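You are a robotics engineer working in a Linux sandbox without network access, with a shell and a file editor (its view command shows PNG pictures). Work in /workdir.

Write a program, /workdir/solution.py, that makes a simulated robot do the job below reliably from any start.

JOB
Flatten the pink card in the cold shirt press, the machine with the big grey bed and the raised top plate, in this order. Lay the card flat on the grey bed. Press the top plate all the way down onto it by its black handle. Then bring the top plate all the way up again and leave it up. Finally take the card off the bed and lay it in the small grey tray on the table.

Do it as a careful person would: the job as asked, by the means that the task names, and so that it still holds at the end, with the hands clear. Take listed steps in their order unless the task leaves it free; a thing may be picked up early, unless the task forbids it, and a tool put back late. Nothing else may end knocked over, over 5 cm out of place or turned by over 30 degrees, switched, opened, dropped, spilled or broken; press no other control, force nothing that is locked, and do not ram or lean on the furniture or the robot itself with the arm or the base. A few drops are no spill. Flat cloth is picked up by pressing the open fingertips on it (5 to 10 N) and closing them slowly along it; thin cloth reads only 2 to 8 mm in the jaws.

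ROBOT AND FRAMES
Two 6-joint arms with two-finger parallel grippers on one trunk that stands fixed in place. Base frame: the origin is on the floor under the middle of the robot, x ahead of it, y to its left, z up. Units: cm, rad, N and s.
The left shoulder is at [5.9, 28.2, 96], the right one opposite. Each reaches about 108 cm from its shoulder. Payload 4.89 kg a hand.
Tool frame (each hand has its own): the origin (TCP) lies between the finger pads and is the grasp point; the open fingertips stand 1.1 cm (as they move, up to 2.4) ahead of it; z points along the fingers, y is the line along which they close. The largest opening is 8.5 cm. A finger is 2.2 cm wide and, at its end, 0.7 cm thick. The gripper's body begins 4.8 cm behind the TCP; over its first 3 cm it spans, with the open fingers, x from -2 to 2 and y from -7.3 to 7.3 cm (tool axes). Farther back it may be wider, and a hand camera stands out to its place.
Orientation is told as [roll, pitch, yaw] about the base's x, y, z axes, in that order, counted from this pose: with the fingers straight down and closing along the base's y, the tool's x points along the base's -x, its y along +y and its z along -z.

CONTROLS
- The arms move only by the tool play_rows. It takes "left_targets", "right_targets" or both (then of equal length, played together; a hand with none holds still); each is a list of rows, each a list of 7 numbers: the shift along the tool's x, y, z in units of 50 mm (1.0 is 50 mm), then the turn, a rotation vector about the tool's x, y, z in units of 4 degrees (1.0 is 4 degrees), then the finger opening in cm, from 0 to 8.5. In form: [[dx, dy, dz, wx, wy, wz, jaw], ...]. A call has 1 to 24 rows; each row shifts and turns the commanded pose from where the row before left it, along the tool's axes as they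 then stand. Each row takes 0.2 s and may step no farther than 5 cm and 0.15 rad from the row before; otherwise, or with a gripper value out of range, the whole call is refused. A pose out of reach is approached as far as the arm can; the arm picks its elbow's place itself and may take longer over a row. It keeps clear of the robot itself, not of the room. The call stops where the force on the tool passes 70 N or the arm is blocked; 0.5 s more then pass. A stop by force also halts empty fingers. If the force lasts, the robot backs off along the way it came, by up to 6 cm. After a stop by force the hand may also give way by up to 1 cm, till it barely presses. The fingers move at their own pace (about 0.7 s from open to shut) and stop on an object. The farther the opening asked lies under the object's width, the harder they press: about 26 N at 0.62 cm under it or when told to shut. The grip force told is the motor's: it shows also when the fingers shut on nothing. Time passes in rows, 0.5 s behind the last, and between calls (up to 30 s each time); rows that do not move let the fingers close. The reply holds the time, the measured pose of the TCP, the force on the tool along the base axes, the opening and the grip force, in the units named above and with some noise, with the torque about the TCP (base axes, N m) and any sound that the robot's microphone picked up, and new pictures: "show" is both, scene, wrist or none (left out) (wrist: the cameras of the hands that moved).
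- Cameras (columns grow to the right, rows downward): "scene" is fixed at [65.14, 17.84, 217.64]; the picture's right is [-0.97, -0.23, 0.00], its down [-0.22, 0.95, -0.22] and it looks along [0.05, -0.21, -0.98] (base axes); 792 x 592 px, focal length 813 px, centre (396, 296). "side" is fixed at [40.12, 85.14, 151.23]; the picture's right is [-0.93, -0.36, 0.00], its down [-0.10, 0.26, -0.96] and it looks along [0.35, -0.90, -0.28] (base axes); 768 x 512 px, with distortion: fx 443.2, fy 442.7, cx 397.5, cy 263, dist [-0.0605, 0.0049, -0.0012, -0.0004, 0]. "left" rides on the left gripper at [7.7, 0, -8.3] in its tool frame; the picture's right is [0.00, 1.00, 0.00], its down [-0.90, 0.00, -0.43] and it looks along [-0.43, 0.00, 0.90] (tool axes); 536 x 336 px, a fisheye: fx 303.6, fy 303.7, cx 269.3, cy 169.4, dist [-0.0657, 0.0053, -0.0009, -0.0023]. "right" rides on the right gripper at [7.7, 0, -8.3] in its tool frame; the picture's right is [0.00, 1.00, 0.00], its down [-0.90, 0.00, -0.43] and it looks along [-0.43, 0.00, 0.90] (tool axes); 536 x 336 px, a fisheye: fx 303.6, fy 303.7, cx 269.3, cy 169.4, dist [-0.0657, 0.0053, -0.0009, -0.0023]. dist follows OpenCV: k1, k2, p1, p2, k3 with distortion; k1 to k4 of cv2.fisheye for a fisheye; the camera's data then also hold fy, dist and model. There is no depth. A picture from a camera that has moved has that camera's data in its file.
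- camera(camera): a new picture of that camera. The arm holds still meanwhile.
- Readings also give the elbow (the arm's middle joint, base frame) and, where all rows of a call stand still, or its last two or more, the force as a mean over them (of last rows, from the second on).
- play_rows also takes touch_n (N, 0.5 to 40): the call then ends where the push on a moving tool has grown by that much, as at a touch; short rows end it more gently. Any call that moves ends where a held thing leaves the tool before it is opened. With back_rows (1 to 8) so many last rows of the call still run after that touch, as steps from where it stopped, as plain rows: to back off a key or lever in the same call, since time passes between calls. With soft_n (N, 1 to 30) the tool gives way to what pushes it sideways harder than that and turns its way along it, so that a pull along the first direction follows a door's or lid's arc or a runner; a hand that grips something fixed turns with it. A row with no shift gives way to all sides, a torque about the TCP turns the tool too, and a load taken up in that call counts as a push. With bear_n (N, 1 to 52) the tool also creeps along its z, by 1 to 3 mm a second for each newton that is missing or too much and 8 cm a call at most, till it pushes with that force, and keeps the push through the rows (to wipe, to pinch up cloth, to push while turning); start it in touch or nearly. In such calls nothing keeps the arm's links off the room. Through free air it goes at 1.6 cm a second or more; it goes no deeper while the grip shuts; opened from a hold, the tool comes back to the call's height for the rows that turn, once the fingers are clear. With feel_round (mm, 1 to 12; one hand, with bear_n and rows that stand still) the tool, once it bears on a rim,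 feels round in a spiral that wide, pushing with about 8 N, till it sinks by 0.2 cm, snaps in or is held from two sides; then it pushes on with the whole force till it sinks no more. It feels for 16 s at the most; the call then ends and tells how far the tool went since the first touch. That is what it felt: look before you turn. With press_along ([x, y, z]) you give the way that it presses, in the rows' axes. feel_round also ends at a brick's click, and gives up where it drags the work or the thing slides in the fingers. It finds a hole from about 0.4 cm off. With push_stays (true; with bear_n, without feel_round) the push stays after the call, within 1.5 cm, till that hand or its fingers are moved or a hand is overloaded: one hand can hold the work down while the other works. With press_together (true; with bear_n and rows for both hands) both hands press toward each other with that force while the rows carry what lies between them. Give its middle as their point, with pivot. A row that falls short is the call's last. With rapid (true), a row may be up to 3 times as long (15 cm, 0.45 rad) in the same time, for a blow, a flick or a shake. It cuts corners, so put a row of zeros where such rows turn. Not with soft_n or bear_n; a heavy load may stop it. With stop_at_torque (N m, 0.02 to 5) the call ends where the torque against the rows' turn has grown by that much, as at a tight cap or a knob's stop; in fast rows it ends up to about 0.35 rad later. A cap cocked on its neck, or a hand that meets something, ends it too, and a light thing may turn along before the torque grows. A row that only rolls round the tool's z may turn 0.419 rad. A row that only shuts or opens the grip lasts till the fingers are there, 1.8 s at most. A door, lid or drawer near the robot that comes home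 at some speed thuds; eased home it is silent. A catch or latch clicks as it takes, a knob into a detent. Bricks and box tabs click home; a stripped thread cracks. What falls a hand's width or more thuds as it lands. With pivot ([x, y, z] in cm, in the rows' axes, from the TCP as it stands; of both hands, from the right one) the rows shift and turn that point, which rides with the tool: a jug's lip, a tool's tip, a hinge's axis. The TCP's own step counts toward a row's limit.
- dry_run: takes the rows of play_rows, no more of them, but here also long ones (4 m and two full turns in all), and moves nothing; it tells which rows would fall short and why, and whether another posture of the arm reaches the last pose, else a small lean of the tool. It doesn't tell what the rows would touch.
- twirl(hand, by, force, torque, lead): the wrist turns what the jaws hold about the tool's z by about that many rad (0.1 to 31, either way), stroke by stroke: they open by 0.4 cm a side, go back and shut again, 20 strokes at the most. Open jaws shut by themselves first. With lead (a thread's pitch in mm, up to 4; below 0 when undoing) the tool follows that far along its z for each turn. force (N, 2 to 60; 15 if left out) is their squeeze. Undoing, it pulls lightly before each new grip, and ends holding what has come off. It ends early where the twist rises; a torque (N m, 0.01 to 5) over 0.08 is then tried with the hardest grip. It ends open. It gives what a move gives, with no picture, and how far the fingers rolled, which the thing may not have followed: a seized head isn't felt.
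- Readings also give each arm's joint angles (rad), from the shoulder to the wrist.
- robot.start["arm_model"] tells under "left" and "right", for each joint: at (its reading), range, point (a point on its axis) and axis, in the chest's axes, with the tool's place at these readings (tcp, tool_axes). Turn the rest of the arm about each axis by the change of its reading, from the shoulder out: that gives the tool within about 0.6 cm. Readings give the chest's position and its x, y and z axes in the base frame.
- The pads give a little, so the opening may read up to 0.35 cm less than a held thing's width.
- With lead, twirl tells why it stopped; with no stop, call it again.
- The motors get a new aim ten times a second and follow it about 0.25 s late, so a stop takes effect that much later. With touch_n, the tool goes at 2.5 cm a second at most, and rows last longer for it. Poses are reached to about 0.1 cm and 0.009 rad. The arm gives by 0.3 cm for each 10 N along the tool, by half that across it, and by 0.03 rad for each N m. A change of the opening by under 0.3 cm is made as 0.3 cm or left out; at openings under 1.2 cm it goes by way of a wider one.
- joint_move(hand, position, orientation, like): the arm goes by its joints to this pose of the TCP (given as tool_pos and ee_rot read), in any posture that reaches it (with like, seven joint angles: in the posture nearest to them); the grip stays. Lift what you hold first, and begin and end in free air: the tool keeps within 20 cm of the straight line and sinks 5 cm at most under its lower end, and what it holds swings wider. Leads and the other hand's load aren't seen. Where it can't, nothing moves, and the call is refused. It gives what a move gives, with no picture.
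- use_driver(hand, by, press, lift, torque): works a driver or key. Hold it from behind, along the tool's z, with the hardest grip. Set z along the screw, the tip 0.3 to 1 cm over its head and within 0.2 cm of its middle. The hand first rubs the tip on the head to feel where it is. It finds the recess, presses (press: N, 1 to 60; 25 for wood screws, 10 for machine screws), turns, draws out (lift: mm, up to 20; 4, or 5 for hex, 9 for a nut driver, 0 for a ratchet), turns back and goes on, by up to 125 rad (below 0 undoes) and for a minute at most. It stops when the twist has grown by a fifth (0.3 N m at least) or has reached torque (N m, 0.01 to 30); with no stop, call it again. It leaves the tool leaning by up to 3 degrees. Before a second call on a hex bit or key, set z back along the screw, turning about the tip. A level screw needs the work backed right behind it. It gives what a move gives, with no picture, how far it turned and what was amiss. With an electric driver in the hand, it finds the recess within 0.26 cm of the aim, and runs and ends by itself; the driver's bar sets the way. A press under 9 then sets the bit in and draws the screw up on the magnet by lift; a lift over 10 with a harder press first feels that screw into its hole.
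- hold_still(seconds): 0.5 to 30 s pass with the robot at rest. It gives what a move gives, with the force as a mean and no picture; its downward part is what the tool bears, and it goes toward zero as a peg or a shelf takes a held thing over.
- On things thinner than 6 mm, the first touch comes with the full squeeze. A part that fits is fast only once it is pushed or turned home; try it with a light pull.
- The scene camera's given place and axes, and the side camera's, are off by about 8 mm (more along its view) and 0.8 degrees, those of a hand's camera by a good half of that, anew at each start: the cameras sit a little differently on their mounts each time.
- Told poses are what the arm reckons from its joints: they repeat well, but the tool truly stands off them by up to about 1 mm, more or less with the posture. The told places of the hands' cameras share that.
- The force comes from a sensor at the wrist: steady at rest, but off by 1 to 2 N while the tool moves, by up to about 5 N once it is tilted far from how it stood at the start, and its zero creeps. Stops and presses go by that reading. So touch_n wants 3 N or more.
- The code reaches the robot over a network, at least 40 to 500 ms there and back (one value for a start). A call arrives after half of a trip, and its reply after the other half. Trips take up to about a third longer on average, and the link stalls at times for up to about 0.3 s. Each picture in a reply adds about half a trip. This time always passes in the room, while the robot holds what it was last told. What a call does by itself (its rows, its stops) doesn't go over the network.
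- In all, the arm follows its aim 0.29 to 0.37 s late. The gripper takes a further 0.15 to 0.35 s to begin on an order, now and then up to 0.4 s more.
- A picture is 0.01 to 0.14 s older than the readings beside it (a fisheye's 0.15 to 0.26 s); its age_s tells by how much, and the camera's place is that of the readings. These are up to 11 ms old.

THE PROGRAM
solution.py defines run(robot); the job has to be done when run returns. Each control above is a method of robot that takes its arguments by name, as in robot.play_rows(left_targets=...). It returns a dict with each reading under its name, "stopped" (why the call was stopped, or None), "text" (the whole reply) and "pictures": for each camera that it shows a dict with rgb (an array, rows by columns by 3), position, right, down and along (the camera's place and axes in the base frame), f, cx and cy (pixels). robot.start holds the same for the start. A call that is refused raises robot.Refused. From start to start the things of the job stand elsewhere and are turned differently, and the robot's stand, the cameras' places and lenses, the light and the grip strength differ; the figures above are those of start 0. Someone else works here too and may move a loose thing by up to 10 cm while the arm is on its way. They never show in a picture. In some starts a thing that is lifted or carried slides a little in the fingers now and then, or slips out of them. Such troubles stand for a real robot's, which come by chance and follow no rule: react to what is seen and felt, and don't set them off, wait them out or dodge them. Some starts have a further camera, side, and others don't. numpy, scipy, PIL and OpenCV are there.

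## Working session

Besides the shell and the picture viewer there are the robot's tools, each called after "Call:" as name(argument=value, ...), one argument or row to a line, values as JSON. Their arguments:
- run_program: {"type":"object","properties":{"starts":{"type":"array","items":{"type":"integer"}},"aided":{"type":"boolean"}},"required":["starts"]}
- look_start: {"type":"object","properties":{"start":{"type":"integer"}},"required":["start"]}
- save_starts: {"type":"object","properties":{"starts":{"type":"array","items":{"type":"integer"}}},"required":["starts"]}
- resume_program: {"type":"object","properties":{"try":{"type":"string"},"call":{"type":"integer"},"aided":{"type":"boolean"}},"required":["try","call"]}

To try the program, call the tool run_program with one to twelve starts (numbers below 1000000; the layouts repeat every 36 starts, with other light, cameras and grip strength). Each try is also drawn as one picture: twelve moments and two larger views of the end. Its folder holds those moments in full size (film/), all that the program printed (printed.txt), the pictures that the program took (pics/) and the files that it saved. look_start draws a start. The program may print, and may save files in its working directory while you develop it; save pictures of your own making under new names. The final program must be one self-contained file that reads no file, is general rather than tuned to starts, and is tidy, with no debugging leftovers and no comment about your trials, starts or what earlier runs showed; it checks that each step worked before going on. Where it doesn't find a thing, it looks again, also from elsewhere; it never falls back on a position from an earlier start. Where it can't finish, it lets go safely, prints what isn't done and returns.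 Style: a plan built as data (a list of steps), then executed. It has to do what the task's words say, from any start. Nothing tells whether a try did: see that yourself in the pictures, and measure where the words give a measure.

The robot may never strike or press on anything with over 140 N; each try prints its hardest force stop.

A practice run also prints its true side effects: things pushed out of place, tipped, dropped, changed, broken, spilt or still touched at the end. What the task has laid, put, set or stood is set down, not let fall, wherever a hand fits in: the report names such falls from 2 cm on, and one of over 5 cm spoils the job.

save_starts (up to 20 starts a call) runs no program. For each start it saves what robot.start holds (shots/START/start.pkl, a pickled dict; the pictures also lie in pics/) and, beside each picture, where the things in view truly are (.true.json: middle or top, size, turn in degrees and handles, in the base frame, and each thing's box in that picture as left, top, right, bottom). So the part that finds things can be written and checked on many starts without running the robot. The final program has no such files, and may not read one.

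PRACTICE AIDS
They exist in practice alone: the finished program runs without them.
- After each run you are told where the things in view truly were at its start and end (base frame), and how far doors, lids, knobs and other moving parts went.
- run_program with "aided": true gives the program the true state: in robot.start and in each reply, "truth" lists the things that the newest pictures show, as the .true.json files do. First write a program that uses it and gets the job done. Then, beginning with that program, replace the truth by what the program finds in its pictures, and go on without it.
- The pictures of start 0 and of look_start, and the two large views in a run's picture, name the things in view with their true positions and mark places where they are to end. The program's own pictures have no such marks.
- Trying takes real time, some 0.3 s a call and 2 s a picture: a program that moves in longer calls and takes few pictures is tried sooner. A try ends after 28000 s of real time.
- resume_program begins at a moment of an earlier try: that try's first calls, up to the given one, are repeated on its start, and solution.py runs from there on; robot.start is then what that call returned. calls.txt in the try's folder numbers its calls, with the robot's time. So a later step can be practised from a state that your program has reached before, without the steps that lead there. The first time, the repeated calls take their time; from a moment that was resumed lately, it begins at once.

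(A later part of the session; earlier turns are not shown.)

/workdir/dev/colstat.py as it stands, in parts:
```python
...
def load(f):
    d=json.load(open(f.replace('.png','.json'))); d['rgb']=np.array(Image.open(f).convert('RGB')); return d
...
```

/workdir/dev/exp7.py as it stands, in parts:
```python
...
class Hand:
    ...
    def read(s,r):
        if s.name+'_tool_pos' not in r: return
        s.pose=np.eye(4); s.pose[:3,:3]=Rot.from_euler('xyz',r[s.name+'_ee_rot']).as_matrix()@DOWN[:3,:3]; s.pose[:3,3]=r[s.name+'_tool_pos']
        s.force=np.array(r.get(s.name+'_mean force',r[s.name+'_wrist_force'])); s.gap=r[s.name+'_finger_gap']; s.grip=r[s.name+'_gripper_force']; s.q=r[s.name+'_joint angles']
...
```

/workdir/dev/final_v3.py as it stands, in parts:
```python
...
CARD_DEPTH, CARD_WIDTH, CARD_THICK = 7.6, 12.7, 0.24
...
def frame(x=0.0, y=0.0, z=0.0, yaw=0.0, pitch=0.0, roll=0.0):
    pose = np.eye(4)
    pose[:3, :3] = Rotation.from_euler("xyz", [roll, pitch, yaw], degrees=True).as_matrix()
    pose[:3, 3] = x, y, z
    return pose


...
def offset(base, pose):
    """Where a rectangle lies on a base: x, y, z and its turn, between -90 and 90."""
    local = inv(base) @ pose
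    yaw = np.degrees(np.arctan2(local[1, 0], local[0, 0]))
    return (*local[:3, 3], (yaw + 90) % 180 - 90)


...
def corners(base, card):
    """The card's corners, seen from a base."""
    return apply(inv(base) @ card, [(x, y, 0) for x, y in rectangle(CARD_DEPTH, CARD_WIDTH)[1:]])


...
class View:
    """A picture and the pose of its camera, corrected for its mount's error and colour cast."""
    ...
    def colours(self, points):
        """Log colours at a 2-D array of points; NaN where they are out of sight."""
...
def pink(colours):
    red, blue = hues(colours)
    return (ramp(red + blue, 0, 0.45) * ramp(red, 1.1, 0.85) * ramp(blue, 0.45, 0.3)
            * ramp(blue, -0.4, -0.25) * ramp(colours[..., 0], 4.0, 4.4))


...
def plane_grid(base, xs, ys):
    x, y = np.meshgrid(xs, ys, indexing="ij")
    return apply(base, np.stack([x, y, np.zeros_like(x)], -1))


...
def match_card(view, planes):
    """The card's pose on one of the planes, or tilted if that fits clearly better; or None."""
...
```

```bash
cd /workdir && cat dev/b_motion.py; cat dev/build.sh; cat dev/evalset.py
```

```text
# ---------------------------------------------------------------- motion

LEFT, RIGHT = 1, -1
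OPEN, NARROW, AJAR, SHUT = 8.5, 3.0, 1.4, 0.0   # openings of the jaws
DOWN = np.diag([-1.0, 1, -1, 1])                # the tool with its fingers straight down
LEFT_SHOULDER = (5.9, 28.2)


def level(side, pitch):
    """The tool pointing ahead and down by pitch, one jaw over the other, its camera to a side."""
    return frame(pitch=pitch - 90) @ frame(yaw=-90 * side) @ DOWN


def over(pose, height, back=0.0, aside=0.0, yaw=-90.0, lean=0.0):
    """The tool above a thing; its camera faces along yaw."""
    return frame(*pose[:3, 3], yaw=yaw) @ frame(-back, aside, height, pitch=lean) @ DOWN


def within_reach(pose):
    """An upright pose of the left hand, drawn toward the shoulder as far as the arm needs."""
    way = pose[:2, 3] - LEFT_SHOULDER
    excess = max(norm(way) - (109 - pose[2, 3] / 3), 0)
    return frame(*(-excess * way / norm(way))) @ pose


def to_vector(pose):
    return np.r_[pose[:3, 3], Rotation.from_matrix((pose @ DOWN)[:3, :3]).as_rotvec()]


def to_pose(vector):
    pose = frame(*vector[:3])
    pose[:3, :3] = Rotation.from_rotvec(vector[3:]).as_matrix()
    return pose @ DOWN


class Hand:
    """One arm. Each move starts from the measured pose, so errors do not add up."""

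    def __init__(self, robot, readings, name):
        self.robot, self.readings, self.name, self.jaw = robot, readings, name, OPEN

    def reading(self, key):
        return np.array(self.readings[f"{self.name}_{key}"])

    @property
    def pose(self):
        roll, pitch, yaw = np.degrees(self.reading("ee_rot"))
        return frame(*self.reading("tool_pos"), yaw, pitch, roll) @ DOWN

    def holds(self, thickness):
        return self.jaw == SHUT and 0.4 * thickness < self.reading("finger_gap") < thickness + 0.6

    def move(self, *poses, step=2.5, turn=0.12, jaw=None, rest=1, **options):
        """Go through the poses in rows of at most step and turn; True if a touch ended it."""
        self.jaw = self.jaw if jaw is None else jaw
        path = [self.pose]
        for pose in poses:
            start, end = to_vector(path[-1]), to_vector(pose)
            count = np.ceil(max(norm((end - start)[:3]) / step, norm((end - start)[3:]) / turn))
            path += [to_pose(vector) for vector in np.linspace(start, end, int(count) + 1)[1:]]
        path += path[-1:] * rest
        rows = []
        for before, after in zip(path, path[1:]):
            change = inv(before) @ after
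            spin = Rotation.from_matrix(change[:3, :3]).as_rotvec(degrees=True)
            rows.append(np.r_[change[:3, 3] / 5, spin / 4, self.jaw].tolist())
        for first in range(0, len(rows), 24):
            targets = {f"{self.name}_targets": rows[first:first + 24]}
            reply = self.robot.play_rows(**targets, **options)
            self.readings.update(reply)
            if "as much as was asked" in (reply["stopped"] or ""):
                return True
            if reply["stopped"] or "out of reach" in reply["text"]:
                raise Setback(reply["stopped"] or f"the {self.name} hand could not reach")
        return False

    def shift(self, x=0.0, y=0.0, z=0.0, **options):
        return self.move(frame(x, y, z) @ self.pose, **options)

    def withdraw(self, length, **options):
        return self.move(self.pose @ frame(z=-length), **options)

    def take_posture(self, pose, joints):
        angles = Rotation.from_matrix((pose @ DOWN)[:3, :3]).as_euler("xyz")
        reply = self.robot.joint_move(hand=self.name, position=pose[:3, 3].tolist(),
                                      orientation=angles.tolist(), like=joints)
        self.readings.update(reply)


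# ---------------------------------------------------------------- the job

LEFT_REST = frame(50, 34, 120) @ DOWN
RIGHT_UPRIGHT = frame(51, -28, 123) @ DOWN
RIGHT_TURNED = frame(44, -20, 120, yaw=45) @ level(RIGHT, 20)
RIGHT_REST = frame(44, -36, 112) @ level(RIGHT, 20)
RIGHT_POSTURE = [-0.5, -0.5, 0, 2.1, -0.5, -0.8, 1.1]        # joint angles in rad, roughly
LOOKOUTS = [(28, -4), (-20, 12), (46, 14)]                   # pairs of places to look from, in y
TRIES = 4

EDGE_X = 1.1            # the card's middle lies this far inside an edge when it is taken
TURN_X = 5.0            # there is room to turn the card this far inside the table's edge
ROOM_X = 9.5            # an upright hand fits this far inside the bed's edge
BED_REACH = 18.0        # a leaning hand fits this far inside the bed's edge
TABLE_REACH = 11.0      # and this far inside the table's
CARRY_PITCH, TRAY_PITCH = 25.0, 30.0
GRIP_ASIDE = 5.0        # each hand takes the handle this far from its middle
CATCH_SHARE = 40.0      # what the right hand bears of the pull that frees the catch


class Job:
    """What is known of the scene, and the actions that the plan is made of."""

    def __init__(self, robot):
        self.robot, self.readings = robot, dict(robot.start)
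        self.left = Hand(robot, self.readings, "left")
        self.right = Hand(robot, self.readings, "right")
        self.mount = np.eye(4)                      # the error of the left camera's mount
        self.cast = np.zeros(3)                     # and that of its colours
        self.table = self.bed = self.hinge = None   # table and bed: mid front edge
        self.card = self.tray = None
        self.top = None                             # the table or the bed: what the card lies on
        self.held = None                            # the card in the right tool's frame
        self.plate = self.plate_up = None           # the plate's angle, now and when raised

    # ---- looking

    def travel(self, goal, jaw=OPEN):
        """Take the left hand to a pose or over it, keeping well above the bed and the table."""
        ground = self.card if self.table is None else self.table
        clear = 0 if ground is None else ground[2, 3] + BED_RISE + 5
        ends = [frame(z=max(clear - pose[2, 3], 0)) @ pose for pose in (self.left.pose, goal)]
        self.left.move(*ends, jaw=jaw)

    def look(self, viewpoint=None):
        if viewpoint is not None:
            if self.bed is not None:
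                viewpoint = frame(min(self.bed[0, 3] + 4 - viewpoint[0, 3], 0)) @ viewpoint
            self.travel(within_reach(viewpoint))
        self.readings.update(self.robot.hold_still(seconds=0.5))
        return View(self.robot.camera(camera="left")["pictures"]["left"], self.mount, self.cast)

    def spot_card(self):
        """Roughly where the card is, from the fixed camera and from two lookouts."""
        for pair in LOOKOUTS:
            self.travel(LEFT_REST)
            views = [View(self.robot.camera(camera="scene")["pictures"]["scene"])]
            spot = spot_pink(views + [self.look(frame(54, y, 118) @ DOWN) for y in pair])
            if spot is not None:
                return spot
        raise Setback("the card is not in sight")

    def find_card_and_table(self):
        """See the card from four sides, which also gives the table and calibrates the camera."""
        self.card = self.spot_card()
        views = [self.look(over(self.card, 26, yaw=0))]
        card = find(views, CARD, self.card, (-12, 12), (-12, 12), ANY_HEIGHT)
        if card is None:
            raise Setback("the card is not where it showed")
        self.cast += colour_cast(views[0], card)
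        views += [self.look(over(card, 16, back=2, aside=2, yaw=-85)),
                  self.look(over(card, 16, back=5, aside=8, yaw=0, lean=-25)),
                  self.look(over(card, 16, back=2, aside=-2, yaw=85))]
        card, share = fit(views, CARD, card, ANY_HEIGHT, calibrate=True)
        if share < 0.8:
            raise Setback("the views of the card disagree")
        self.card, self.mount = card, inv(views[0].told) @ views[0].pose
        table = find(views[1::2], TABLE, frame(*card[:3, 3]) @ frame(z=-CARD_THICK),
                     (-20, 0), (0, 0.5), share=0.3)
        if table is None:
            raise Setback("the table's edge is not in sight")
        self.table = table

    def find_bed(self):
        plane = self.table @ frame(z=BED_RISE)
        for y in (0, 12, -12):
            views = [self.look(over(plane @ frame(8, y), 17, yaw=0))]
            bed = find(views, BED, plane, (5, 30), (-25, 25))
            if bed is None:
                continue
            views.append(self.look(over(bed, 14, back=4, aside=3)))
            bed, share = fit(views, BED, bed, ON_PLANE)
            if share > 0.4:
                self.bed, self.hinge = bed, bed @ frame(HINGE_BACK, 0, HINGE_UP)
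                self.table = self.table @ frame(y=offset(self.table, bed)[1])
                return
        raise Setback("the bed is not in sight")

    def find_tray(self):
        plane = self.table @ frame(z=TRAY_HEIGHT)
        for y in (-6, 10, -14, 26):
            view = self.look(over(plane @ frame(4, y), 22, yaw=0))
            tray = find([view], TRAY, plane, (3, 22), (y - 30, y + 30), share=0.3)
            if tray is not None:
                tray = find([self.look(over(tray, 12))], TRAY, tray, (-2, 2), (-2, 2))
            if tray is not None:
                self.tray = self.table @ frame(*offset(self.table, tray))
                return
        raise Setback("the tray is not in sight")

    def find_handle(self):
        """Measure the plate's angle from in front of the raised handle."""
        self.travel(LEFT_REST)
        for standoff in (15, 20, 11):
            self.left.move(self.handle_pose(LEFT, PLATE_RAISED) @ frame(z=-standoff))
            angle = plate_angle(self.look(), self.hinge)
            if angle is not None:
                self.left.move(LEFT_REST)
                self.plate = angle
                self.plate_up = self.plate_up or angle
                return
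        raise Setback("the handle is not in sight")

    def find_card(self):
        """Look at the card from right above; where it is gone, search for it. Gives the view."""
        for _ in range(TRIES):
            before = self.card
            view = self.look(over(before, 14))
            card = match_card(view, [top @ frame(*offset(top, before)[:2], CARD_THICK)
                                     for top in (self.table, self.bed)])
            self.card = self.spot_card() if card is None else card
            if card is not None and distance(card, before) < 3:
                self.top = self.bed if offset(self.bed, card)[2] > -1.5 else self.table
                if not self.lies_flat():
                    views = [view, self.look(over(card, 14, yaw=85))]
                    self.card, _ = fit(views, CARD, card, ANY_TILT)
                return view
        raise Setback("the card could not be seen clearly")

    def lies_flat(self):
        return abs(corners(self.top, self.card)[:, 2]).max() < 1.5

    def check_scene(self):
        if any(thing is None for thing in (self.card, self.bed, self.tray, self.plate)):
            raise Setback("not everything was found")

    # ---- sliding the card with the left hand

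    def press_down(self, spot, jaw, force, slack=1):
        """Set the fingertips down at a spot. Gives the options that keep the push up,
        or None if the card has meanwhile been moved by more than the slack."""
        above = frame(z=4.7) @ spot @ DOWN
        self.travel(above, jaw)
        if self.lies_flat():
            if self.left.move(above, step=0.5, touch_n=6):
                raise Setback("something is in the fingers' way")
            if not still_there(self.look(), CARD, self.card, slack):
                return None
        if not self.left.move(frame(z=-6) @ above, step=0.4, touch_n=3):
            raise Setback("the fingertips met nothing")
        push = {"bear_n": force, "press_along": (-self.left.pose[2, :3]).tolist()}
        self.left.move(rest=3, **push)
        return push

    def drag_card(self, goal):
        """Drag the card by its leading side; the hand leans back to keep clear of the press."""
        way = (goal - self.card)[:2, 3]
        x, y, _, _ = offset(self.top, frame(*2 * way / max(norm(way), 2)) @ self.card)
        x = np.clip(x, 3, BED_REACH if self.top is self.bed else TABLE_REACH)
        push = self.press_down(self.top @ frame(x, y, pitch=-25), NARROW, 6, slack=2)
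        if push:
            self.left.shift(*way, step=0.7, **push)
            self.left.shift(z=2)
            self.card = frame(*way) @ self.card

    def push_card(self):
        """Square the card between the open fingers and push it part way over the edge."""
        x, y, _, yaw = offset(self.top, self.card)
        square = 90 if yaw < -8 else -90
        push = self.press_down(self.top @ frame(x, y, yaw=square + yaw), OPEN, 4)
        if push:
            z = offset(self.top, self.left.pose)[2]
            overshoot = -16 * np.sign(yaw) if abs(yaw) > 3 else 0
            end = EDGE_X - (OPEN - CARD_DEPTH) / 2 - 0.2
            stages = [(x, square + overshoot), (x, square), (end, square), (EDGE_X, square)]
            self.left.move(*[self.top @ frame(x, y, z, yaw) @ DOWN for x, yaw in stages],
                           step=0.4, turn=0.08, **push)
            self.left.shift(z=3, step=1)
            self.card = self.top @ frame(EDGE_X, y, CARD_THICK)

    def sweep(self, *poses):
        """Lead the nearly shut fingers through the poses, ready to stop at a touch."""
        self.travel(poses[0], AJAR)
        if any(self.left.move(pose, step=0.4, touch_n=5) for pose in poses):
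            raise Setback("something is in the fingers' way")

    def sweep_rim(self):
        """Push a card off the tray's rim by its raised edge: into the tray, or out to the left."""
        walls = [self.tray @ frame(yaw=90 * turn) @ frame(size / 2 - TRAY_WALL)
                 for turn, size in enumerate([TRAY_DEPTH, TRAY_WIDTH] * 2)]
        side = np.argmax([corners(wall, self.card)[:, 0].max() for wall in walls])
        wall, gap, yaw = walls[side], 2.2, 0 if side % 2 else -90
        if offset(wall, self.card)[0] > 0:
            if side != 1:
                raise Setback("the card lies out of reach beside the tray")
            wall, gap = wall @ frame(2, yaw=180), 3.8
        x, y, _ = corners(wall, self.card).T
        aside = 0.6 * np.average(y, weights=np.maximum(x, 0.01))
        if side == 0:
            aside = min(aside, offset(wall, self.bed)[1] - BED_WIDTH / 2 - 2.5)
        self.press_down(self.table @ frame(TURN_X, self.lane() + 5, yaw=yaw), AJAR, 3)
        rim = offset(wall, self.left.pose)[2] + TRAY_HEIGHT + CARD_THICK / 3
        stages = [(x.max() + 2.4, -1), (gap, -1), (gap, 0), (0.6, 0), (gap, 1)]
        self.sweep(*[over(wall @ frame(x, aside), rim + z, yaw=yaw) for x, z in stages])
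        self.find_tray()

    def sweep_base(self):
        """Push a card that leans on the press's base along it, so that it drops flat."""
        y = offset(self.table, self.card)[1] - CARD_WIDTH / 2 - 2.5
        self.sweep(*[over(self.table @ frame(TABLE_REACH, y), 3, yaw=0, lean=-25)
< truncated lines 312-318 >
...to_edge(self):
        """Slide the card until it lies square, juts over the edge and is clear of the tray."""
        for _ in range(2 * TRIES):
            self.find_card()
            if self.in_tray():
                raise Setback("the card already lies in the tray")
            x, y, _, yaw = offset(self.top, self.card)
            lane, room = (0, ROOM_X) if self.top is self.bed else (self.lane(), TURN_X + 1.2)
            flat = self.lies_flat()
            in_lane = flat and abs(y - lane) < 3
            if in_lane and abs(x - EDGE_X) < 0.5 and abs(yaw) < 6:
                return
            if not flat and distance(self.card, self.tray) < (TRAY_WIDTH + CARD_WIDTH) / 2:
                self.sweep_rim()
            elif not flat and self.top is self.table:
                self.sweep_base()
            elif in_lane and (EDGE_X if abs(yaw) < 3 else TURN_X - 1) < x < room:
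                self.push_card()
            else:
                self.drag_card(self.top @ frame(TURN_X, lane))
        raise Setback("the card would not come to the edge")

    # ---- carrying the card with the right hand

    def grip_card(self):
        """Take the jutting side of the card by its faces."""
        x, y, _, yaw = offset(self.top, self.card)
        grip = self.top @ frame(-2.85, y, 0.3) @ level(RIGHT, 0)
        self.travel(over(self.card, 16, back=13, aside=2))
        self.right.move(frame(-4, -6, 8) @ grip @ frame(z=-4), grip @ frame(z=-4), jaw=NARROW)
        if not still_there(self.look(), CARD, self.card):
            raise Setback("the card was moved")
        if self.right.move(grip, step=0.6, touch_n=5):
            self.right.withdraw(0.4)
        self.right.move(jaw=SHUT)
        if not self.right.holds(CARD_THICK):
            raise Setback("the jaws missed the card")
        self.held = inv(grip) @ self.top @ frame(x, y, 0.3 + CARD_THICK / 2, yaw)
        self.travel(LEFT_REST)
        self.right.shift(z=1)

    def carry(self, *edges, pitch=CARRY_PITCH, **options):
        """Take the card's lowered far edge through these poses; True if a touch ended it."""
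        hold = frame(pitch=pitch) @ frame(-CARD_DEPTH / 2, 0, CARD_THICK) @ inv(self.held)
        try:
            touched = self.right.move(*[edge @ hold for edge in edges], **{"step": 2, **options})
        finally:
            self.card = self.right.pose @ self.held
        if not self.right.holds(CARD_THICK):
            raise Setback("the card slipped out")
        return touched

    def release_card(self):
        """With the far edge resting, let the card slide gently off the lower finger."""
        self.right.move(jaw=AJAR)
        self.right.withdraw(3.5, step=0.5)
        self.retire_right()

    def lay_on_bed(self):
        _, y, z, _ = offset(self.bed, self.right.pose @ self.held)
        if z < 0:
            self.carry(self.bed @ frame(-7, y, max(z, 3 - BED_RISE)),
                       self.bed @ frame(-4.5, y, 1.5))
        self.carry(self.bed @ frame(12, 0, 1.5))
        if not self.carry(self.bed @ frame(12, 0, -1.5), step=0.3, touch_n=3):
            raise Setback("the card did not meet the bed")
        self.release_card()

    def check_on_bed(self):
        self.find_card()
        x, y, _ = corners(self.bed, self.card).T
        inside = x.min() > 1 and abs(y).max() < BED_WIDTH / 2 - 1
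        if not (self.top is self.bed and self.lies_flat() and inside):
            raise Setback("the card does not lie flat on the bed")

    def tray_floor(self, x, z):
        return self.tray @ frame(x, 0, z + TRAY_FLOOR - TRAY_HEIGHT)

    def hover_over_tray(self):
        """Bring the card just above the tray, and see how it sits in the fingers now."""
        _, y, z, _ = offset(self.bed, self.right.pose @ self.held)
        if z > -BED_RISE / 2:
            self.carry(self.bed @ frame(-4.5, y, z), pitch=0)
        self.carry(self.bed @ frame(-6.5, y, 4.5 - BED_RISE))
        self.carry(self.tray_floor(0.6, 3.2), pitch=TRAY_PITCH)
        view = self.look(over(self.tray, 17, back=9, aside=2))
        card = find([view], CARD, self.card, (-3, 3), (-3, 3), share=0.4)
        if card is None:
            raise Setback("the held card is not in sight")
        self.held = self.held @ frame(*offset(self.card, card))
        if not still_there(view, TRAY, self.tray):
            raise Setback("the tray was moved")

    def lay_in_tray(self):
        wall = TRAY_DEPTH / 2 - TRAY_WALL - 0.3
        self.carry(self.tray_floor(wall - 0.7, 2.5), self.tray_floor(wall - 0.7, 0.6),
                   self.tray_floor(wall, 0.5), pitch=TRAY_PITCH, step=0.6)
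        if not self.carry(self.tray_floor(wall, -1), pitch=TRAY_PITCH, step=0.2, touch_n=3):
            raise Setback("the card did not meet the tray")
        self.release_card()
        self.card = self.tray_floor(0, CARD_THICK)

    def in_tray(self):
        """Whether the card lies flat below the rim, as near the middle as the walls keep it."""
        x, y, _, _ = offset(self.tray, self.card)
        return self.lies_flat() and abs(x) < 1.1 and abs(y) < 1.6

    def check_in_tray(self):
        tray = find([self.find_card()], TRAY, self.tray, (-11, 11), (-11, 11), share=0.3)
        if tray is not None:
            self.tray = self.table @ frame(*offset(self.table, tray))
        if tray is None or not self.in_tray():
            raise Setback("the card does not lie flat in the tray")

    # ---- working the press

    def handle_pose(self, side, angle):
        """A hand on the handle, turned inward so that there is room for the other."""
        bar = apply(frame(pitch=angle), (-HANDLE_OUT, side * GRIP_ASIDE, HANDLE_UP))
        return self.hinge @ frame(*bar) @ level(side, 12 + angle / 3) @ frame(pitch=-15)

    def felt_angle(self):
        x, _, z, _ = offset(self.hinge, self.left.pose)
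        return np.degrees(np.arctan2(z, -x) - np.arctan2(HANDLE_UP, HANDLE_OUT))

    def grip_handle(self):
        if self.left.holds(2 * HANDLE_RADIUS):
            return
        grip = self.handle_pose(LEFT, self.plate)
        self.travel(LEFT_REST)
        self.left.move(grip @ frame(z=-15), grip @ frame(z=-6), jaw=6)
        if self.left.move(grip, step=0.6, touch_n=8):
            raise Setback("the fingers bumped into the handle")
        self.left.move(jaw=SHUT)
        if not self.left.holds(2 * HANDLE_RADIUS):
            raise Setback("the jaws missed the handle")

    def turn_plate(self, angle, **options):
        """Lead the handle along its arc; True if a touch ended it."""
        start = self.left.pose @ inv(self.handle_pose(LEFT, self.plate))
        angles = np.linspace(self.plate, angle, int(abs(angle - self.plate) / 2) + 2)[1:]
        touched = self.left.move(*[start @ self.handle_pose(LEFT, a) for a in angles], **options)
        self.plate = self.felt_angle() if touched else angle
        if not self.left.holds(2 * HANDLE_RADIUS):
            raise Setback("the handle slipped out")
        return touched

    def shut_plate(self):
        self.turn_plate(3)
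        if not self.turn_plate(-2.5, step=0.2, touch_n=18):
            raise Setback("the plate did not meet the bed")

    def check_plate_down(self):
        if self.plate > 1.2:
            raise Setback("the plate is not all the way down")

    def free_catch(self):
        """The catch holds harder than one grip can pull, so the right hand lifts from below."""
        if self.plate > 3:
            return
        hook = self.handle_pose(RIGHT, self.plate) @ frame(z=1)
        hook = frame(z=OPEN / 2 - HANDLE_RADIUS - 0.6) @ hook
        self.right.move(hook @ frame(z=-10), hook @ frame(z=-5), jaw=OPEN)
        if self.right.move(hook, step=0.6, touch_n=8):
            raise Setback("the fingers bumped into the handle")
        idle, lift = self.right.reading("wrist_force"), 0
        try:
            while norm(self.right.reading("wrist_force") - idle) < CATCH_SHARE and lift < 3.5:
                self.right.shift(z=0.5, step=0.25, rest=2)
                lift += 0.5
            self.turn_plate(5.5, step=0.3)
        finally:
            self.right.shift(z=-lift, step=0.5)
        self.retire_right()

    def raise_plate(self):
        self.turn_plate(min(self.plate, self.plate_up - 8))
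        self.turn_plate(self.plate_up - 2)
        self.turn_plate(self.plate_up + 3, step=0.2, touch_n=8)
        self.retire_left()

    def check_plate_up(self):
        if self.plate > self.plate_up - 10:
            self.find_handle()
        if self.plate < self.plate_up - 0.8:
            raise Setback("the plate is not all the way up")

    # ---- making ready and clearing away

    def ready_right(self):
        """Turn the right wrist over, so that it stands above the tool and clear of the table."""
        self.right.move(RIGHT_UPRIGHT)
        self.right.take_posture(RIGHT_TURNED, RIGHT_POSTURE)
        self.right.move(RIGHT_REST)

    def check_right_ready(self):
        if abs(self.right.reading("joint angles") - RIGHT_POSTURE).max() > 0.6:
            raise Setback("the right arm is not in its working posture")

    def retire_right(self):
        if distance(self.right.pose, RIGHT_REST) > 3:
            self.right.move(self.right.pose @ frame(z=-11), RIGHT_REST)

    def retire_left(self):
        if self.left.jaw == SHUT:
            if self.left.holds(2 * HANDLE_RADIUS):
                self.plate = self.felt_angle()
            self.left.move(jaw=6)
        if tilt(self.left.pose @ DOWN) > 45 and distance(self.left.pose, self.hinge) < 55:
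            self.left.withdraw(12)
        self.travel(LEFT_REST)

    def let_go(self):
        """Free both hands and bring them to rest; a card that is held goes back on the bed."""
        with suppress(Setback):
            self.retire_left()
        with suppress(Setback):
            if self.right.holds(CARD_THICK):
                self.lay_on_bed()
        with suppress(Setback):
            if self.right.holds(CARD_THICK):
                self.right.shift(z=-2 * BED_RISE, step=0.4, touch_n=4)
                self.release_card()
            self.right.move(jaw=max(self.right.jaw, AJAR))
            self.retire_right()

    def check_hands_clear(self):
        if max(distance(self.left.pose, LEFT_REST), distance(self.right.pose, RIGHT_REST)) > 3:
            raise Setback("the hands are not clear")


# ---------------------------------------------------------------- the plan

Step = namedtuple("Step", "goal actions check")

PLAN = [
    Step("make the right arm ready",
         [Job.ready_right],
         Job.check_right_ready),
    Step("find the card, the press and the tray",
         [Job.find_card_and_table, Job.find_bed, Job.find_tray, Job.find_handle],
         Job.check_scene),
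    Step("lay the card flat on the bed",
         [Job.slide_to_edge, Job.grip_card, Job.lay_on_bed],
         Job.check_on_bed),
    Step("press the top plate all the way down",
         [Job.grip_handle, Job.shut_plate],
         Job.check_plate_down),
    Step("bring the top plate all the way up",
         [Job.grip_handle, Job.free_catch, Job.raise_plate],
         Job.check_plate_up),
    Step("lay the card in the tray",
         [Job.find_tray, Job.slide_to_edge, Job.grip_card, Job.hover_over_tray, Job.lay_in_tray],
         Job.check_in_tray),
    Step("move the hands clear",
         [Job.let_go],
         Job.check_hands_clear),
]


def perform(job, actions):
    """Do the actions in turn. After a setback, let go safely and give False."""
    try:
        for action in actions:
            action(job)
    except (Setback, job.robot.Refused) as setback:
        print(f"Setback in {action.__name__}: {setback}")
        job.let_go()
        return False
    return True


def run(robot):
    job = Job(robot)
    for index, step in enumerate(PLAN):
        for _ in range(TRIES):
            perform(job, step.actions)
            if perform(job, [step.check]):
                break
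        else:
            print("Not done: " + "; ".join(rest.goal for rest in PLAN[index:]) + ".")
            return
    print("Done: the card was pressed and lies in the tray.")
#!/bin/bash
cd /workdir
if [ "$1" = clean ]; then cat dev/a_vision.py dev/b_motion.py > solution.py; else cat dev/a_vision.py dev/b_motion.py dev/z_dev.py $1 > solution.py; fi
python3 -m py_compile solution.py && rm -rf __pycache__ && wc -l solution.py
import pickle,sys,os
os.environ['OMP_NUM_THREADS']='1'; os.environ['OPENBLAS_NUM_THREADS']='1'
import numpy as np, cv2
from multiprocessing import Pool
cv2.setNumThreads(1)
np.set_printoptions(precision=2,suppress=True,linewidth=200)
exec(open(sys.argv[1]).read())
aided,tray=pickle.load(open('/workdir/dev/set.pkl','rb'))
def gain(p,g): return dict(p,rgb=np.clip(p['rgb']*np.exp(g),0,255).astype(np.uint8))
def in_tray(a):
    o,g=tray[a[0]],a[1]
    v=View(gain(o['pic'],g),o['mount'],o['cast']+g); plane=o['table']@frame(*offset(o['table'],o['tray'])[:2],CARD_THICK)
    _,guess=search([v],CARD,plane,(-12,12),(-12,12))
    p0,s0=fit([v],CARD,guess,ON_PLANE); p1,s1=fit([v],CARD,guess,ANY_TILT)
    card=match_card(v,[plane]); ok=card is not None and abs(corners(o['table'],card)[:,2]).max()<1.5
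    return o['run'],s0,s1,ok,tilt(p1),np.array(offset(o['tray'],p0))
def close(i):
    o=aided[i]; k=o['card']; v=View(o['pic'],o['mount'],o['cast']); T=o['T']
    true=frame(k['centre'][0],k['centre'][1],k['centre'][2]+.12,yaw=k['yaw']+90)
    if o['where']=='find_card':
        card=match_card(v,[top@frame(*offset(top,true)[:2],CARD_THICK) for top in (T['table'],T['bed'])])
        if card is None: return o['where'],k['tilt'],None
        return o['where'],k['tilt'],(distance(card,true),tilt(card))
    if k['tilt']>2: return o['where'],k['tilt'],'skip'
    c,g=search([v],CARD,true,(-10,10),(-10,10)); p,s=fit([v],CARD,g,ON_PLANE)
    return o['where'],k['tilt'],(distance(p,true),c,s)
if __name__=='__main__':
  with Pool(2) as P:
    for g in (0,.12,-.3):
        R=P.map(in_tray,[(i,g) for i in range(len(tray))]); R.sort(key=lambda r:r[1]-r[2])
        print('gain',g,'wrong',sum(not r[3] for r in R),'of',len(R),'flat share: min %.2f median %.2f'%(min(r[1] for r in R),np.median([r[1] for r in R])))
        for r in R[:5]: print('    %s flat %.2f tilt %.2f ok %s %.1f'%r[:5],r[5])
    if len(sys.argv)>2:
        R=P.map(close,range(len(aided)))
        for name,sel in (('flat',lambda t:t<=2),('tilted',lambda t:t>2)):
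            x=[(t,r) for w,t,r in R if w=='find_card' and sel(t)]; y=np.array([(*r,t) for t,r in x if r])
            print('find_card',name,len(x),'none',sum(r is None for _,r in x),'err 50/90/100',np.percentile(y[:,0],[50,90,100]),'tilt err',np.percentile(abs(y[:,1]-y[:,2]),[50,90,100]))
        for w0 in ('press_down','grip_card'):
            y=np.array([r for w,t,r in R if w==w0 and r!='skip'])
            print(w0,len(y),'err',np.percentile(y[:,0],[50,90,100]),'contrast',np.percentile(y[:,1],[0,5,50]),'share',np.percentile(y[:,2],[0,5,50]))
```

```bash
cd /workdir && time python3 dev/evalset.py dev/final_v3.py; cat dev/mkset.py; nproc; ls runs | tail -15
```

```text
gain 0 wrong 7 of 61 flat share: min 0.40 median 0.76
    033_start144008 flat 0.50 tilt 1.00 ok True 0.5 [ 0.12 -0.29 -1.76  0.7 ]
    034_start251031 flat 0.50 tilt 1.00 ok True 0.5 [ 0.09 -0.2  -1.76  0.86]
    033_start144001 flat 0.53 tilt 1.00 ok True 0.4 [-0.01 -0.02 -1.76  0.21]
    034_start503266 flat 0.40 tilt 0.85 ok False 10.8 [ 1.02 -0.05 -1.76  0.23]
    034_start987123 flat 0.56 tilt 1.00 ok True 0.1 [-0.03 -0.25 -1.76  0.34]
gain 0.12 wrong 8 of 61 flat share: min 0.38 median 0.76
    033_start144008 flat 0.50 tilt 1.00 ok True 0.5 [ 0.12 -0.29 -1.76  0.69]
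    034_start251031 flat 0.50 tilt 1.00 ok True 0.5 [ 0.08  0.03 -1.76  0.73]
    033_start144001 flat 0.53 tilt 0.99 ok True 0.4 [-0.01 -0.03 -1.76  0.21]
    034_start987123 flat 0.56 tilt 1.00 ok True 0.1 [-0.03 -0.25 -1.76  0.34]
    023_start36035 flat 0.59 tilt 1.00 ok True 0.4 [-0.03 -0.06 -1.76 -0.19]
gain -0.3 wrong 6 of 61 flat share: min 0.40 median 0.76
    033_start144008 flat 0.50 tilt 1.00 ok True 0.4 [ 0.12 -0.29 -1.76  0.71]
    034_start251031 flat 0.50 tilt 1.00 ok True 0.5 [ 0.09 -0.2  -1.76  0.84]
    033_start144001 flat 0.53 tilt 1.00 ok True 0.4 [-0.01 -0.02 -1.76  0.23]
    034_start987123 flat 0.56 tilt 1.00 ok True 0.1 [-0.03 -0.25 -1.76  0.34]
    022_start7233 flat 0.40 tilt 0.82 ok False 6.4 [ 0.78  0.11 -1.76 -0.12]
"""Collect the close views of the card from earlier tries, with each try's calibration."""
import pickle,glob,os,sys
import numpy as np
sys.path.insert(0,'/workdir/dev')
import colstat as C, replay
out=[]
# aided tries: truth is known for every view
for f in sorted(glob.glob('/workdir/runs/0[12]*/views.pkl')):
    V=pickle.load(open(f,'rb'))
    if not V or 'where' not in V[0]: continue
    s=int(os.path.dirname(f).split('start')[1]); T=C.truth(s)
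    first=[v for v in V if v['cam']=='left' and v['where']=='find_card_and_table']
    if not first: continue
    k=first[0]['truth']['tape log card']
    cast=C.colour_cast(C.View(first[0]['pic']),C.frame(k['centre'][0],k['centre'][1],86.24,yaw=k['yaw']+90))
    for i,v in enumerate(V):
        if v['cam']!='left' or v['where'] not in('find_card','press_down','grip_card','hover_over_tray') or 'tape log card' not in v['truth']: continue
        out.append(dict(run=os.path.dirname(f)[-14:],tag=v['tag'],where=v['where'],pic=v['pic'],mount=v['mount'],cast=cast,card=v['truth']['tape log card'],tray=v['truth'].get('blank badge tray'),T=T))
print(len(out),'aided views;',sum(o['card']['tilt']>2 for o in out if o['where']=='find_card'),'tilted')
# unaided tries: the last view shows the card flat in the tray
tray=[]
for d in sorted(glob.glob('/workdir/runs/0*_start*')):
    n=int(os.path.basename(d)[:3])
    if n not in (22,23,24,33,34) or 'Done' not in open(d+'/printed.txt').read(): continue
    G,job,_=replay.survey('/workdir/solution.py',d,False)
    fs=sorted(glob.glob(d+'/pics/*_left.png'))
    for f in ([d+'/pics/%s_left.png'%n for n in ('190','207','235','262')] if '503266' in d else fs[-1:]):
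        tray.append(dict(run=os.path.basename(d),pic=C.load(f),mount=job.mount,cast=job.cast,table=job.table,bed=job.bed,tray=job.tray))
print(len(tray),'in-tray views')
pickle.dump((out,tray),open('/workdir/dev/set.pkl','wb'))
2
033_start144030
033_start144033
033_start90008
034_start144019
034_start251031
034_start377412
034_start412877
034_start503266
034_start618940
034_start702155
034_start733801
034_start845512
034_start901377
034_start955604
034_start987123
real	0m6.430s
user	0m11.097s
sys	0m0.516s
```

```bash
cd /workdir && sed -n 560,580p solution.py; cat dev/replay.py; cat dev/stress.py
```

```text
                return None
        if not self.left.move(frame(z=-6) @ above, step=0.4, touch_n=3):
            raise Setback("the fingertips met nothing")
        push = {"bear_n": force, "press_along": (-self.left.pose[2, :3]).tolist()}
        self.left.move(rest=3, **push)
        return push

    def drag_card(self, goal):
        """Drag the card by its leading side; the hand leans back to keep clear of the press."""
        way = (goal - self.card)[:2, 3]
        x, y, _, _ = offset(self.top, frame(*2 * way / max(norm(way), 2)) @ self.card)
        x = np.clip(x, 3, BED_REACH if self.top is self.bed else TABLE_REACH)
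        push = self.press_down(self.top @ frame(x, y, pitch=-25), NARROW, 6, slack=2)
        if push:
            self.left.shift(*way, step=0.7, **push)
            self.left.shift(z=2)
            self.card = frame(*way) @ self.card

    def push_card(self):
        """Square the card between the open fingers and push it part way over the edge."""
        x, y, _, yaw = offset(self.top, self.card)
"""Replay one try's survey, then chosen later pictures, through the perception."""
import sys, glob, os
import numpy as np, cv2
sys.path.insert(0,'/workdir/dev')
import colstat as C
np.set_printoptions(precision=2,suppress=True,linewidth=200)
def survey(src,d,verbose=True,deg=lambda p:p):
    G={}; exec(open(src).read(),G)
    pics=[deg(C.load(f)) for f in [f for f in sorted(glob.glob(d+'/pics/*.png')) if not os.path.basename(f).startswith('000')][:12]]
    class R:
        start={}
        def hold_still(s,**k): return {}
        def camera(s,camera): return {'pictures':{camera:pics.pop(0)}}
    job=G['Job'](R()); job.travel=lambda *a,**k:None; job.left.move=lambda *a,**k:None
    nm={id(G[k]):k.lower() for k in ('CARD','TRAY','BED','TABLE')}; fit=G['fit']
    def f2(v,sh,*a,**k):
        p,m=fit(v,sh,*a,**k)
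        if verbose: print('   fit',nm[id(sh)],len(v),'share %.2f'%m,np.array(G['offset'](np.eye(4),p)),'tilt %.1f'%G['tilt'](p))
        return p,m
    G['fit']=f2
    job.find_card_and_table(); job.find_bed(); job.find_tray()
    return G,job,pics
if __name__=='__main__':
    d=sys.argv[2]; G,job,pics=survey(sys.argv[1],d); print('cast',getattr(job,'cast',None))
    pics[:]=[C.load(f'{d}/pics/{n}_left.png') for n in sys.argv[3:]]
    job.card=job.tray_floor(0,.24); v=job.find_card()
    print(G['corners'](job.table,job.card), job.lies_flat(), job.in_tray())
    cv2.imwrite('/workdir/dev/m4.png',cv2.resize((G['pink'](v.image)*255).astype(np.uint8),None,fx=2,fy=2))
"""Replay the survey pictures of earlier tries through the perception, with extra degradation."""
import sys, glob, json, os
os.environ['OMP_NUM_THREADS']='1'; os.environ['OPENBLAS_NUM_THREADS']='1'
import numpy as np, cv2
from multiprocessing import Pool
sys.path.insert(0,'/workdir/dev')
import colstat as C
cv2.setNumThreads(1)
SRC=open(sys.argv[1]).read()
COND={'plain':{}, 'cool':dict(g=(-.13,0,.13)), 'warm':dict(g=(.13,0,-.13)), 'green':dict(g=(-.08,0,-.08)), 'magenta':dict(g=(.08,0,.08)),
      'dark':dict(g=(-.6,-.6,-.6),noise=3), 'bright':dict(g=(.3,.3,.3)), 'lighter':dict(g=(.15,.15,.15)), 'blur':dict(blur=1.2), 'noise':dict(noise=9), 'pale':dict(sat=.7), 'vivid':dict(sat=1.3)}
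def degrade(p,g=(0,0,0),blur=0,noise=0,sat=1):
    im=p['rgb'].astype(np.float32)*np.exp(g).astype(np.float32)
    im=im.mean(2,keepdims=True)*(1-sat)+im*sat
    if blur: im=cv2.GaussianBlur(im,(0,0),blur)
    if noise: im=im+np.random.default_rng(0).normal(0,noise,im.shape)
    return dict(p,rgb=np.clip(im,0,255).astype(np.uint8))
def one(a):
    s,d,cond=a; G={}; exec(SRC,G)
    pics=[degrade(C.load(f),**COND[cond]) for f in sorted(glob.glob(d+'/pics/*.png')) if not os.path.basename(f).startswith('000')][:12]
    class R:
        start={}
        def hold_still(s,**k): return {}
        def camera(s,camera): return {'pictures':{camera:pics.pop(0)}}
    job=G['Job'](R()); job.travel=lambda *a,**k:None; job.left.move=lambda *a,**k:None
    log={}; nm={id(G[k]):k.lower() for k in ('CARD','TRAY','BED','TABLE')}
    fit,search=G['fit'],G['search']
    def f2(v,sh,*a,**k):
        p,m=fit(v,sh,*a,**k); key=nm[id(sh)]+'_share'; log[key]=min(log.get(key,9),m); return p,m
    def s2(v,sh,*a):
        c,p=search(v,sh,*a); key=nm[id(sh)]+'_con'; log[key]=min(log.get(key,9),c); return c,p
    G['fit'],G['search']=f2,s2; T=C.truth(s)
    try:
        job.find_card_and_table(); job.find_bed()
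        if s!=144019: job.find_tray(); job.find_handle(); log['plate']=abs(job.plate-55)
    except Exception as e: log['fail']=repr(e)
    for k in ('card','table','bed','tray'):
        if getattr(job,k) is not None and 'fail' not in log: log[k+'_err']=float(np.linalg.norm(G['offset'](T[k],getattr(job,k))[:3]))
    return s,cond,log
if __name__=='__main__':
    rs=[(int(d.split('start')[1]),d) for d in sorted(glob.glob('/workdir/runs/0*_start*')) if int(os.path.basename(d)[:3]) in eval(sys.argv[2])]
    rs=[r for r in rs if r[0]!=144019]
    conds=sys.argv[3].split(',') if len(sys.argv)>3 else list(COND)
    with Pool(os.cpu_count()) as P: out=P.map(one,[(s,d,c) for c in conds for s,d in rs])
    for c in conds:
        L=[(s,l) for s,k,l in out if k==c]; keys=sorted({k for _,l in L for k in l if k!='fail'})
        print(f'{c:8s}',len(L),'fails',[(s,l['fail'][:40]) for s,l in L if 'fail' in l][:4],sum('fail' in l for _,l in L))
        print('        ',' '.join('%s %.2f'%(k,(max if 'err' in k or k=='plate' else min)(l[k] for _,l in L if k in l)) for k in keys))
```

```bash
cd /workdir && cat > dev/t9.py <<'EOF'
import pickle,sys
import numpy as np, cv2
exec(open('/workdir/dev/final_v3.py').read())
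aided,tray=pickle.load(open('/workdir/dev/set.pkl','rb'))
tiles=[]
for o in tray:
    v=View(o['pic'],o['mount'],o['cast']); plane=o['table']@frame(*offset(o['table'],o['tray'])[:2],CARD_THICK)
    card=match_card(v,[plane]); ok=card is not None and abs(corners(o['table'],card)[:,2]).max()<1.5
    if ok and len([t for t in tiles if t[0]])>=3: continue
    base=o['table']@frame(*offset(o['table'],o['tray'])[:2],CARD_THICK+0.3,offset(o['table'],o['tray'])[3])
    g=plane_grid(base,np.arange(7,-7,-.05),np.arange(10,-10,-.05))
    c=v.colours(g); im=np.clip(np.exp(np.nan_to_num(c))-4,0,255).astype(np.uint8)[...,::-1].copy()
    cv2.putText(im,o['run'][-8:]+(' ok' if ok else ' BAD'),(4,14),0,.5,(255,255,255),1)
    p=np.repeat((np.nan_to_num(pink(c))*255).astype(np.uint8)[...,None],3,2)
    tiles.append((ok,np.hstack([im,p])))
t=[x for _,x in tiles]
if len(t)%2: t.append(t[0]*0)
cv2.imwrite('/workdir/dev/m1.png',np.vstack([np.hstack(t[i:i+2]) for i in range(0,len(t),2)]))
EOF
python3 dev/t9.py
```

```text
(no output)
```

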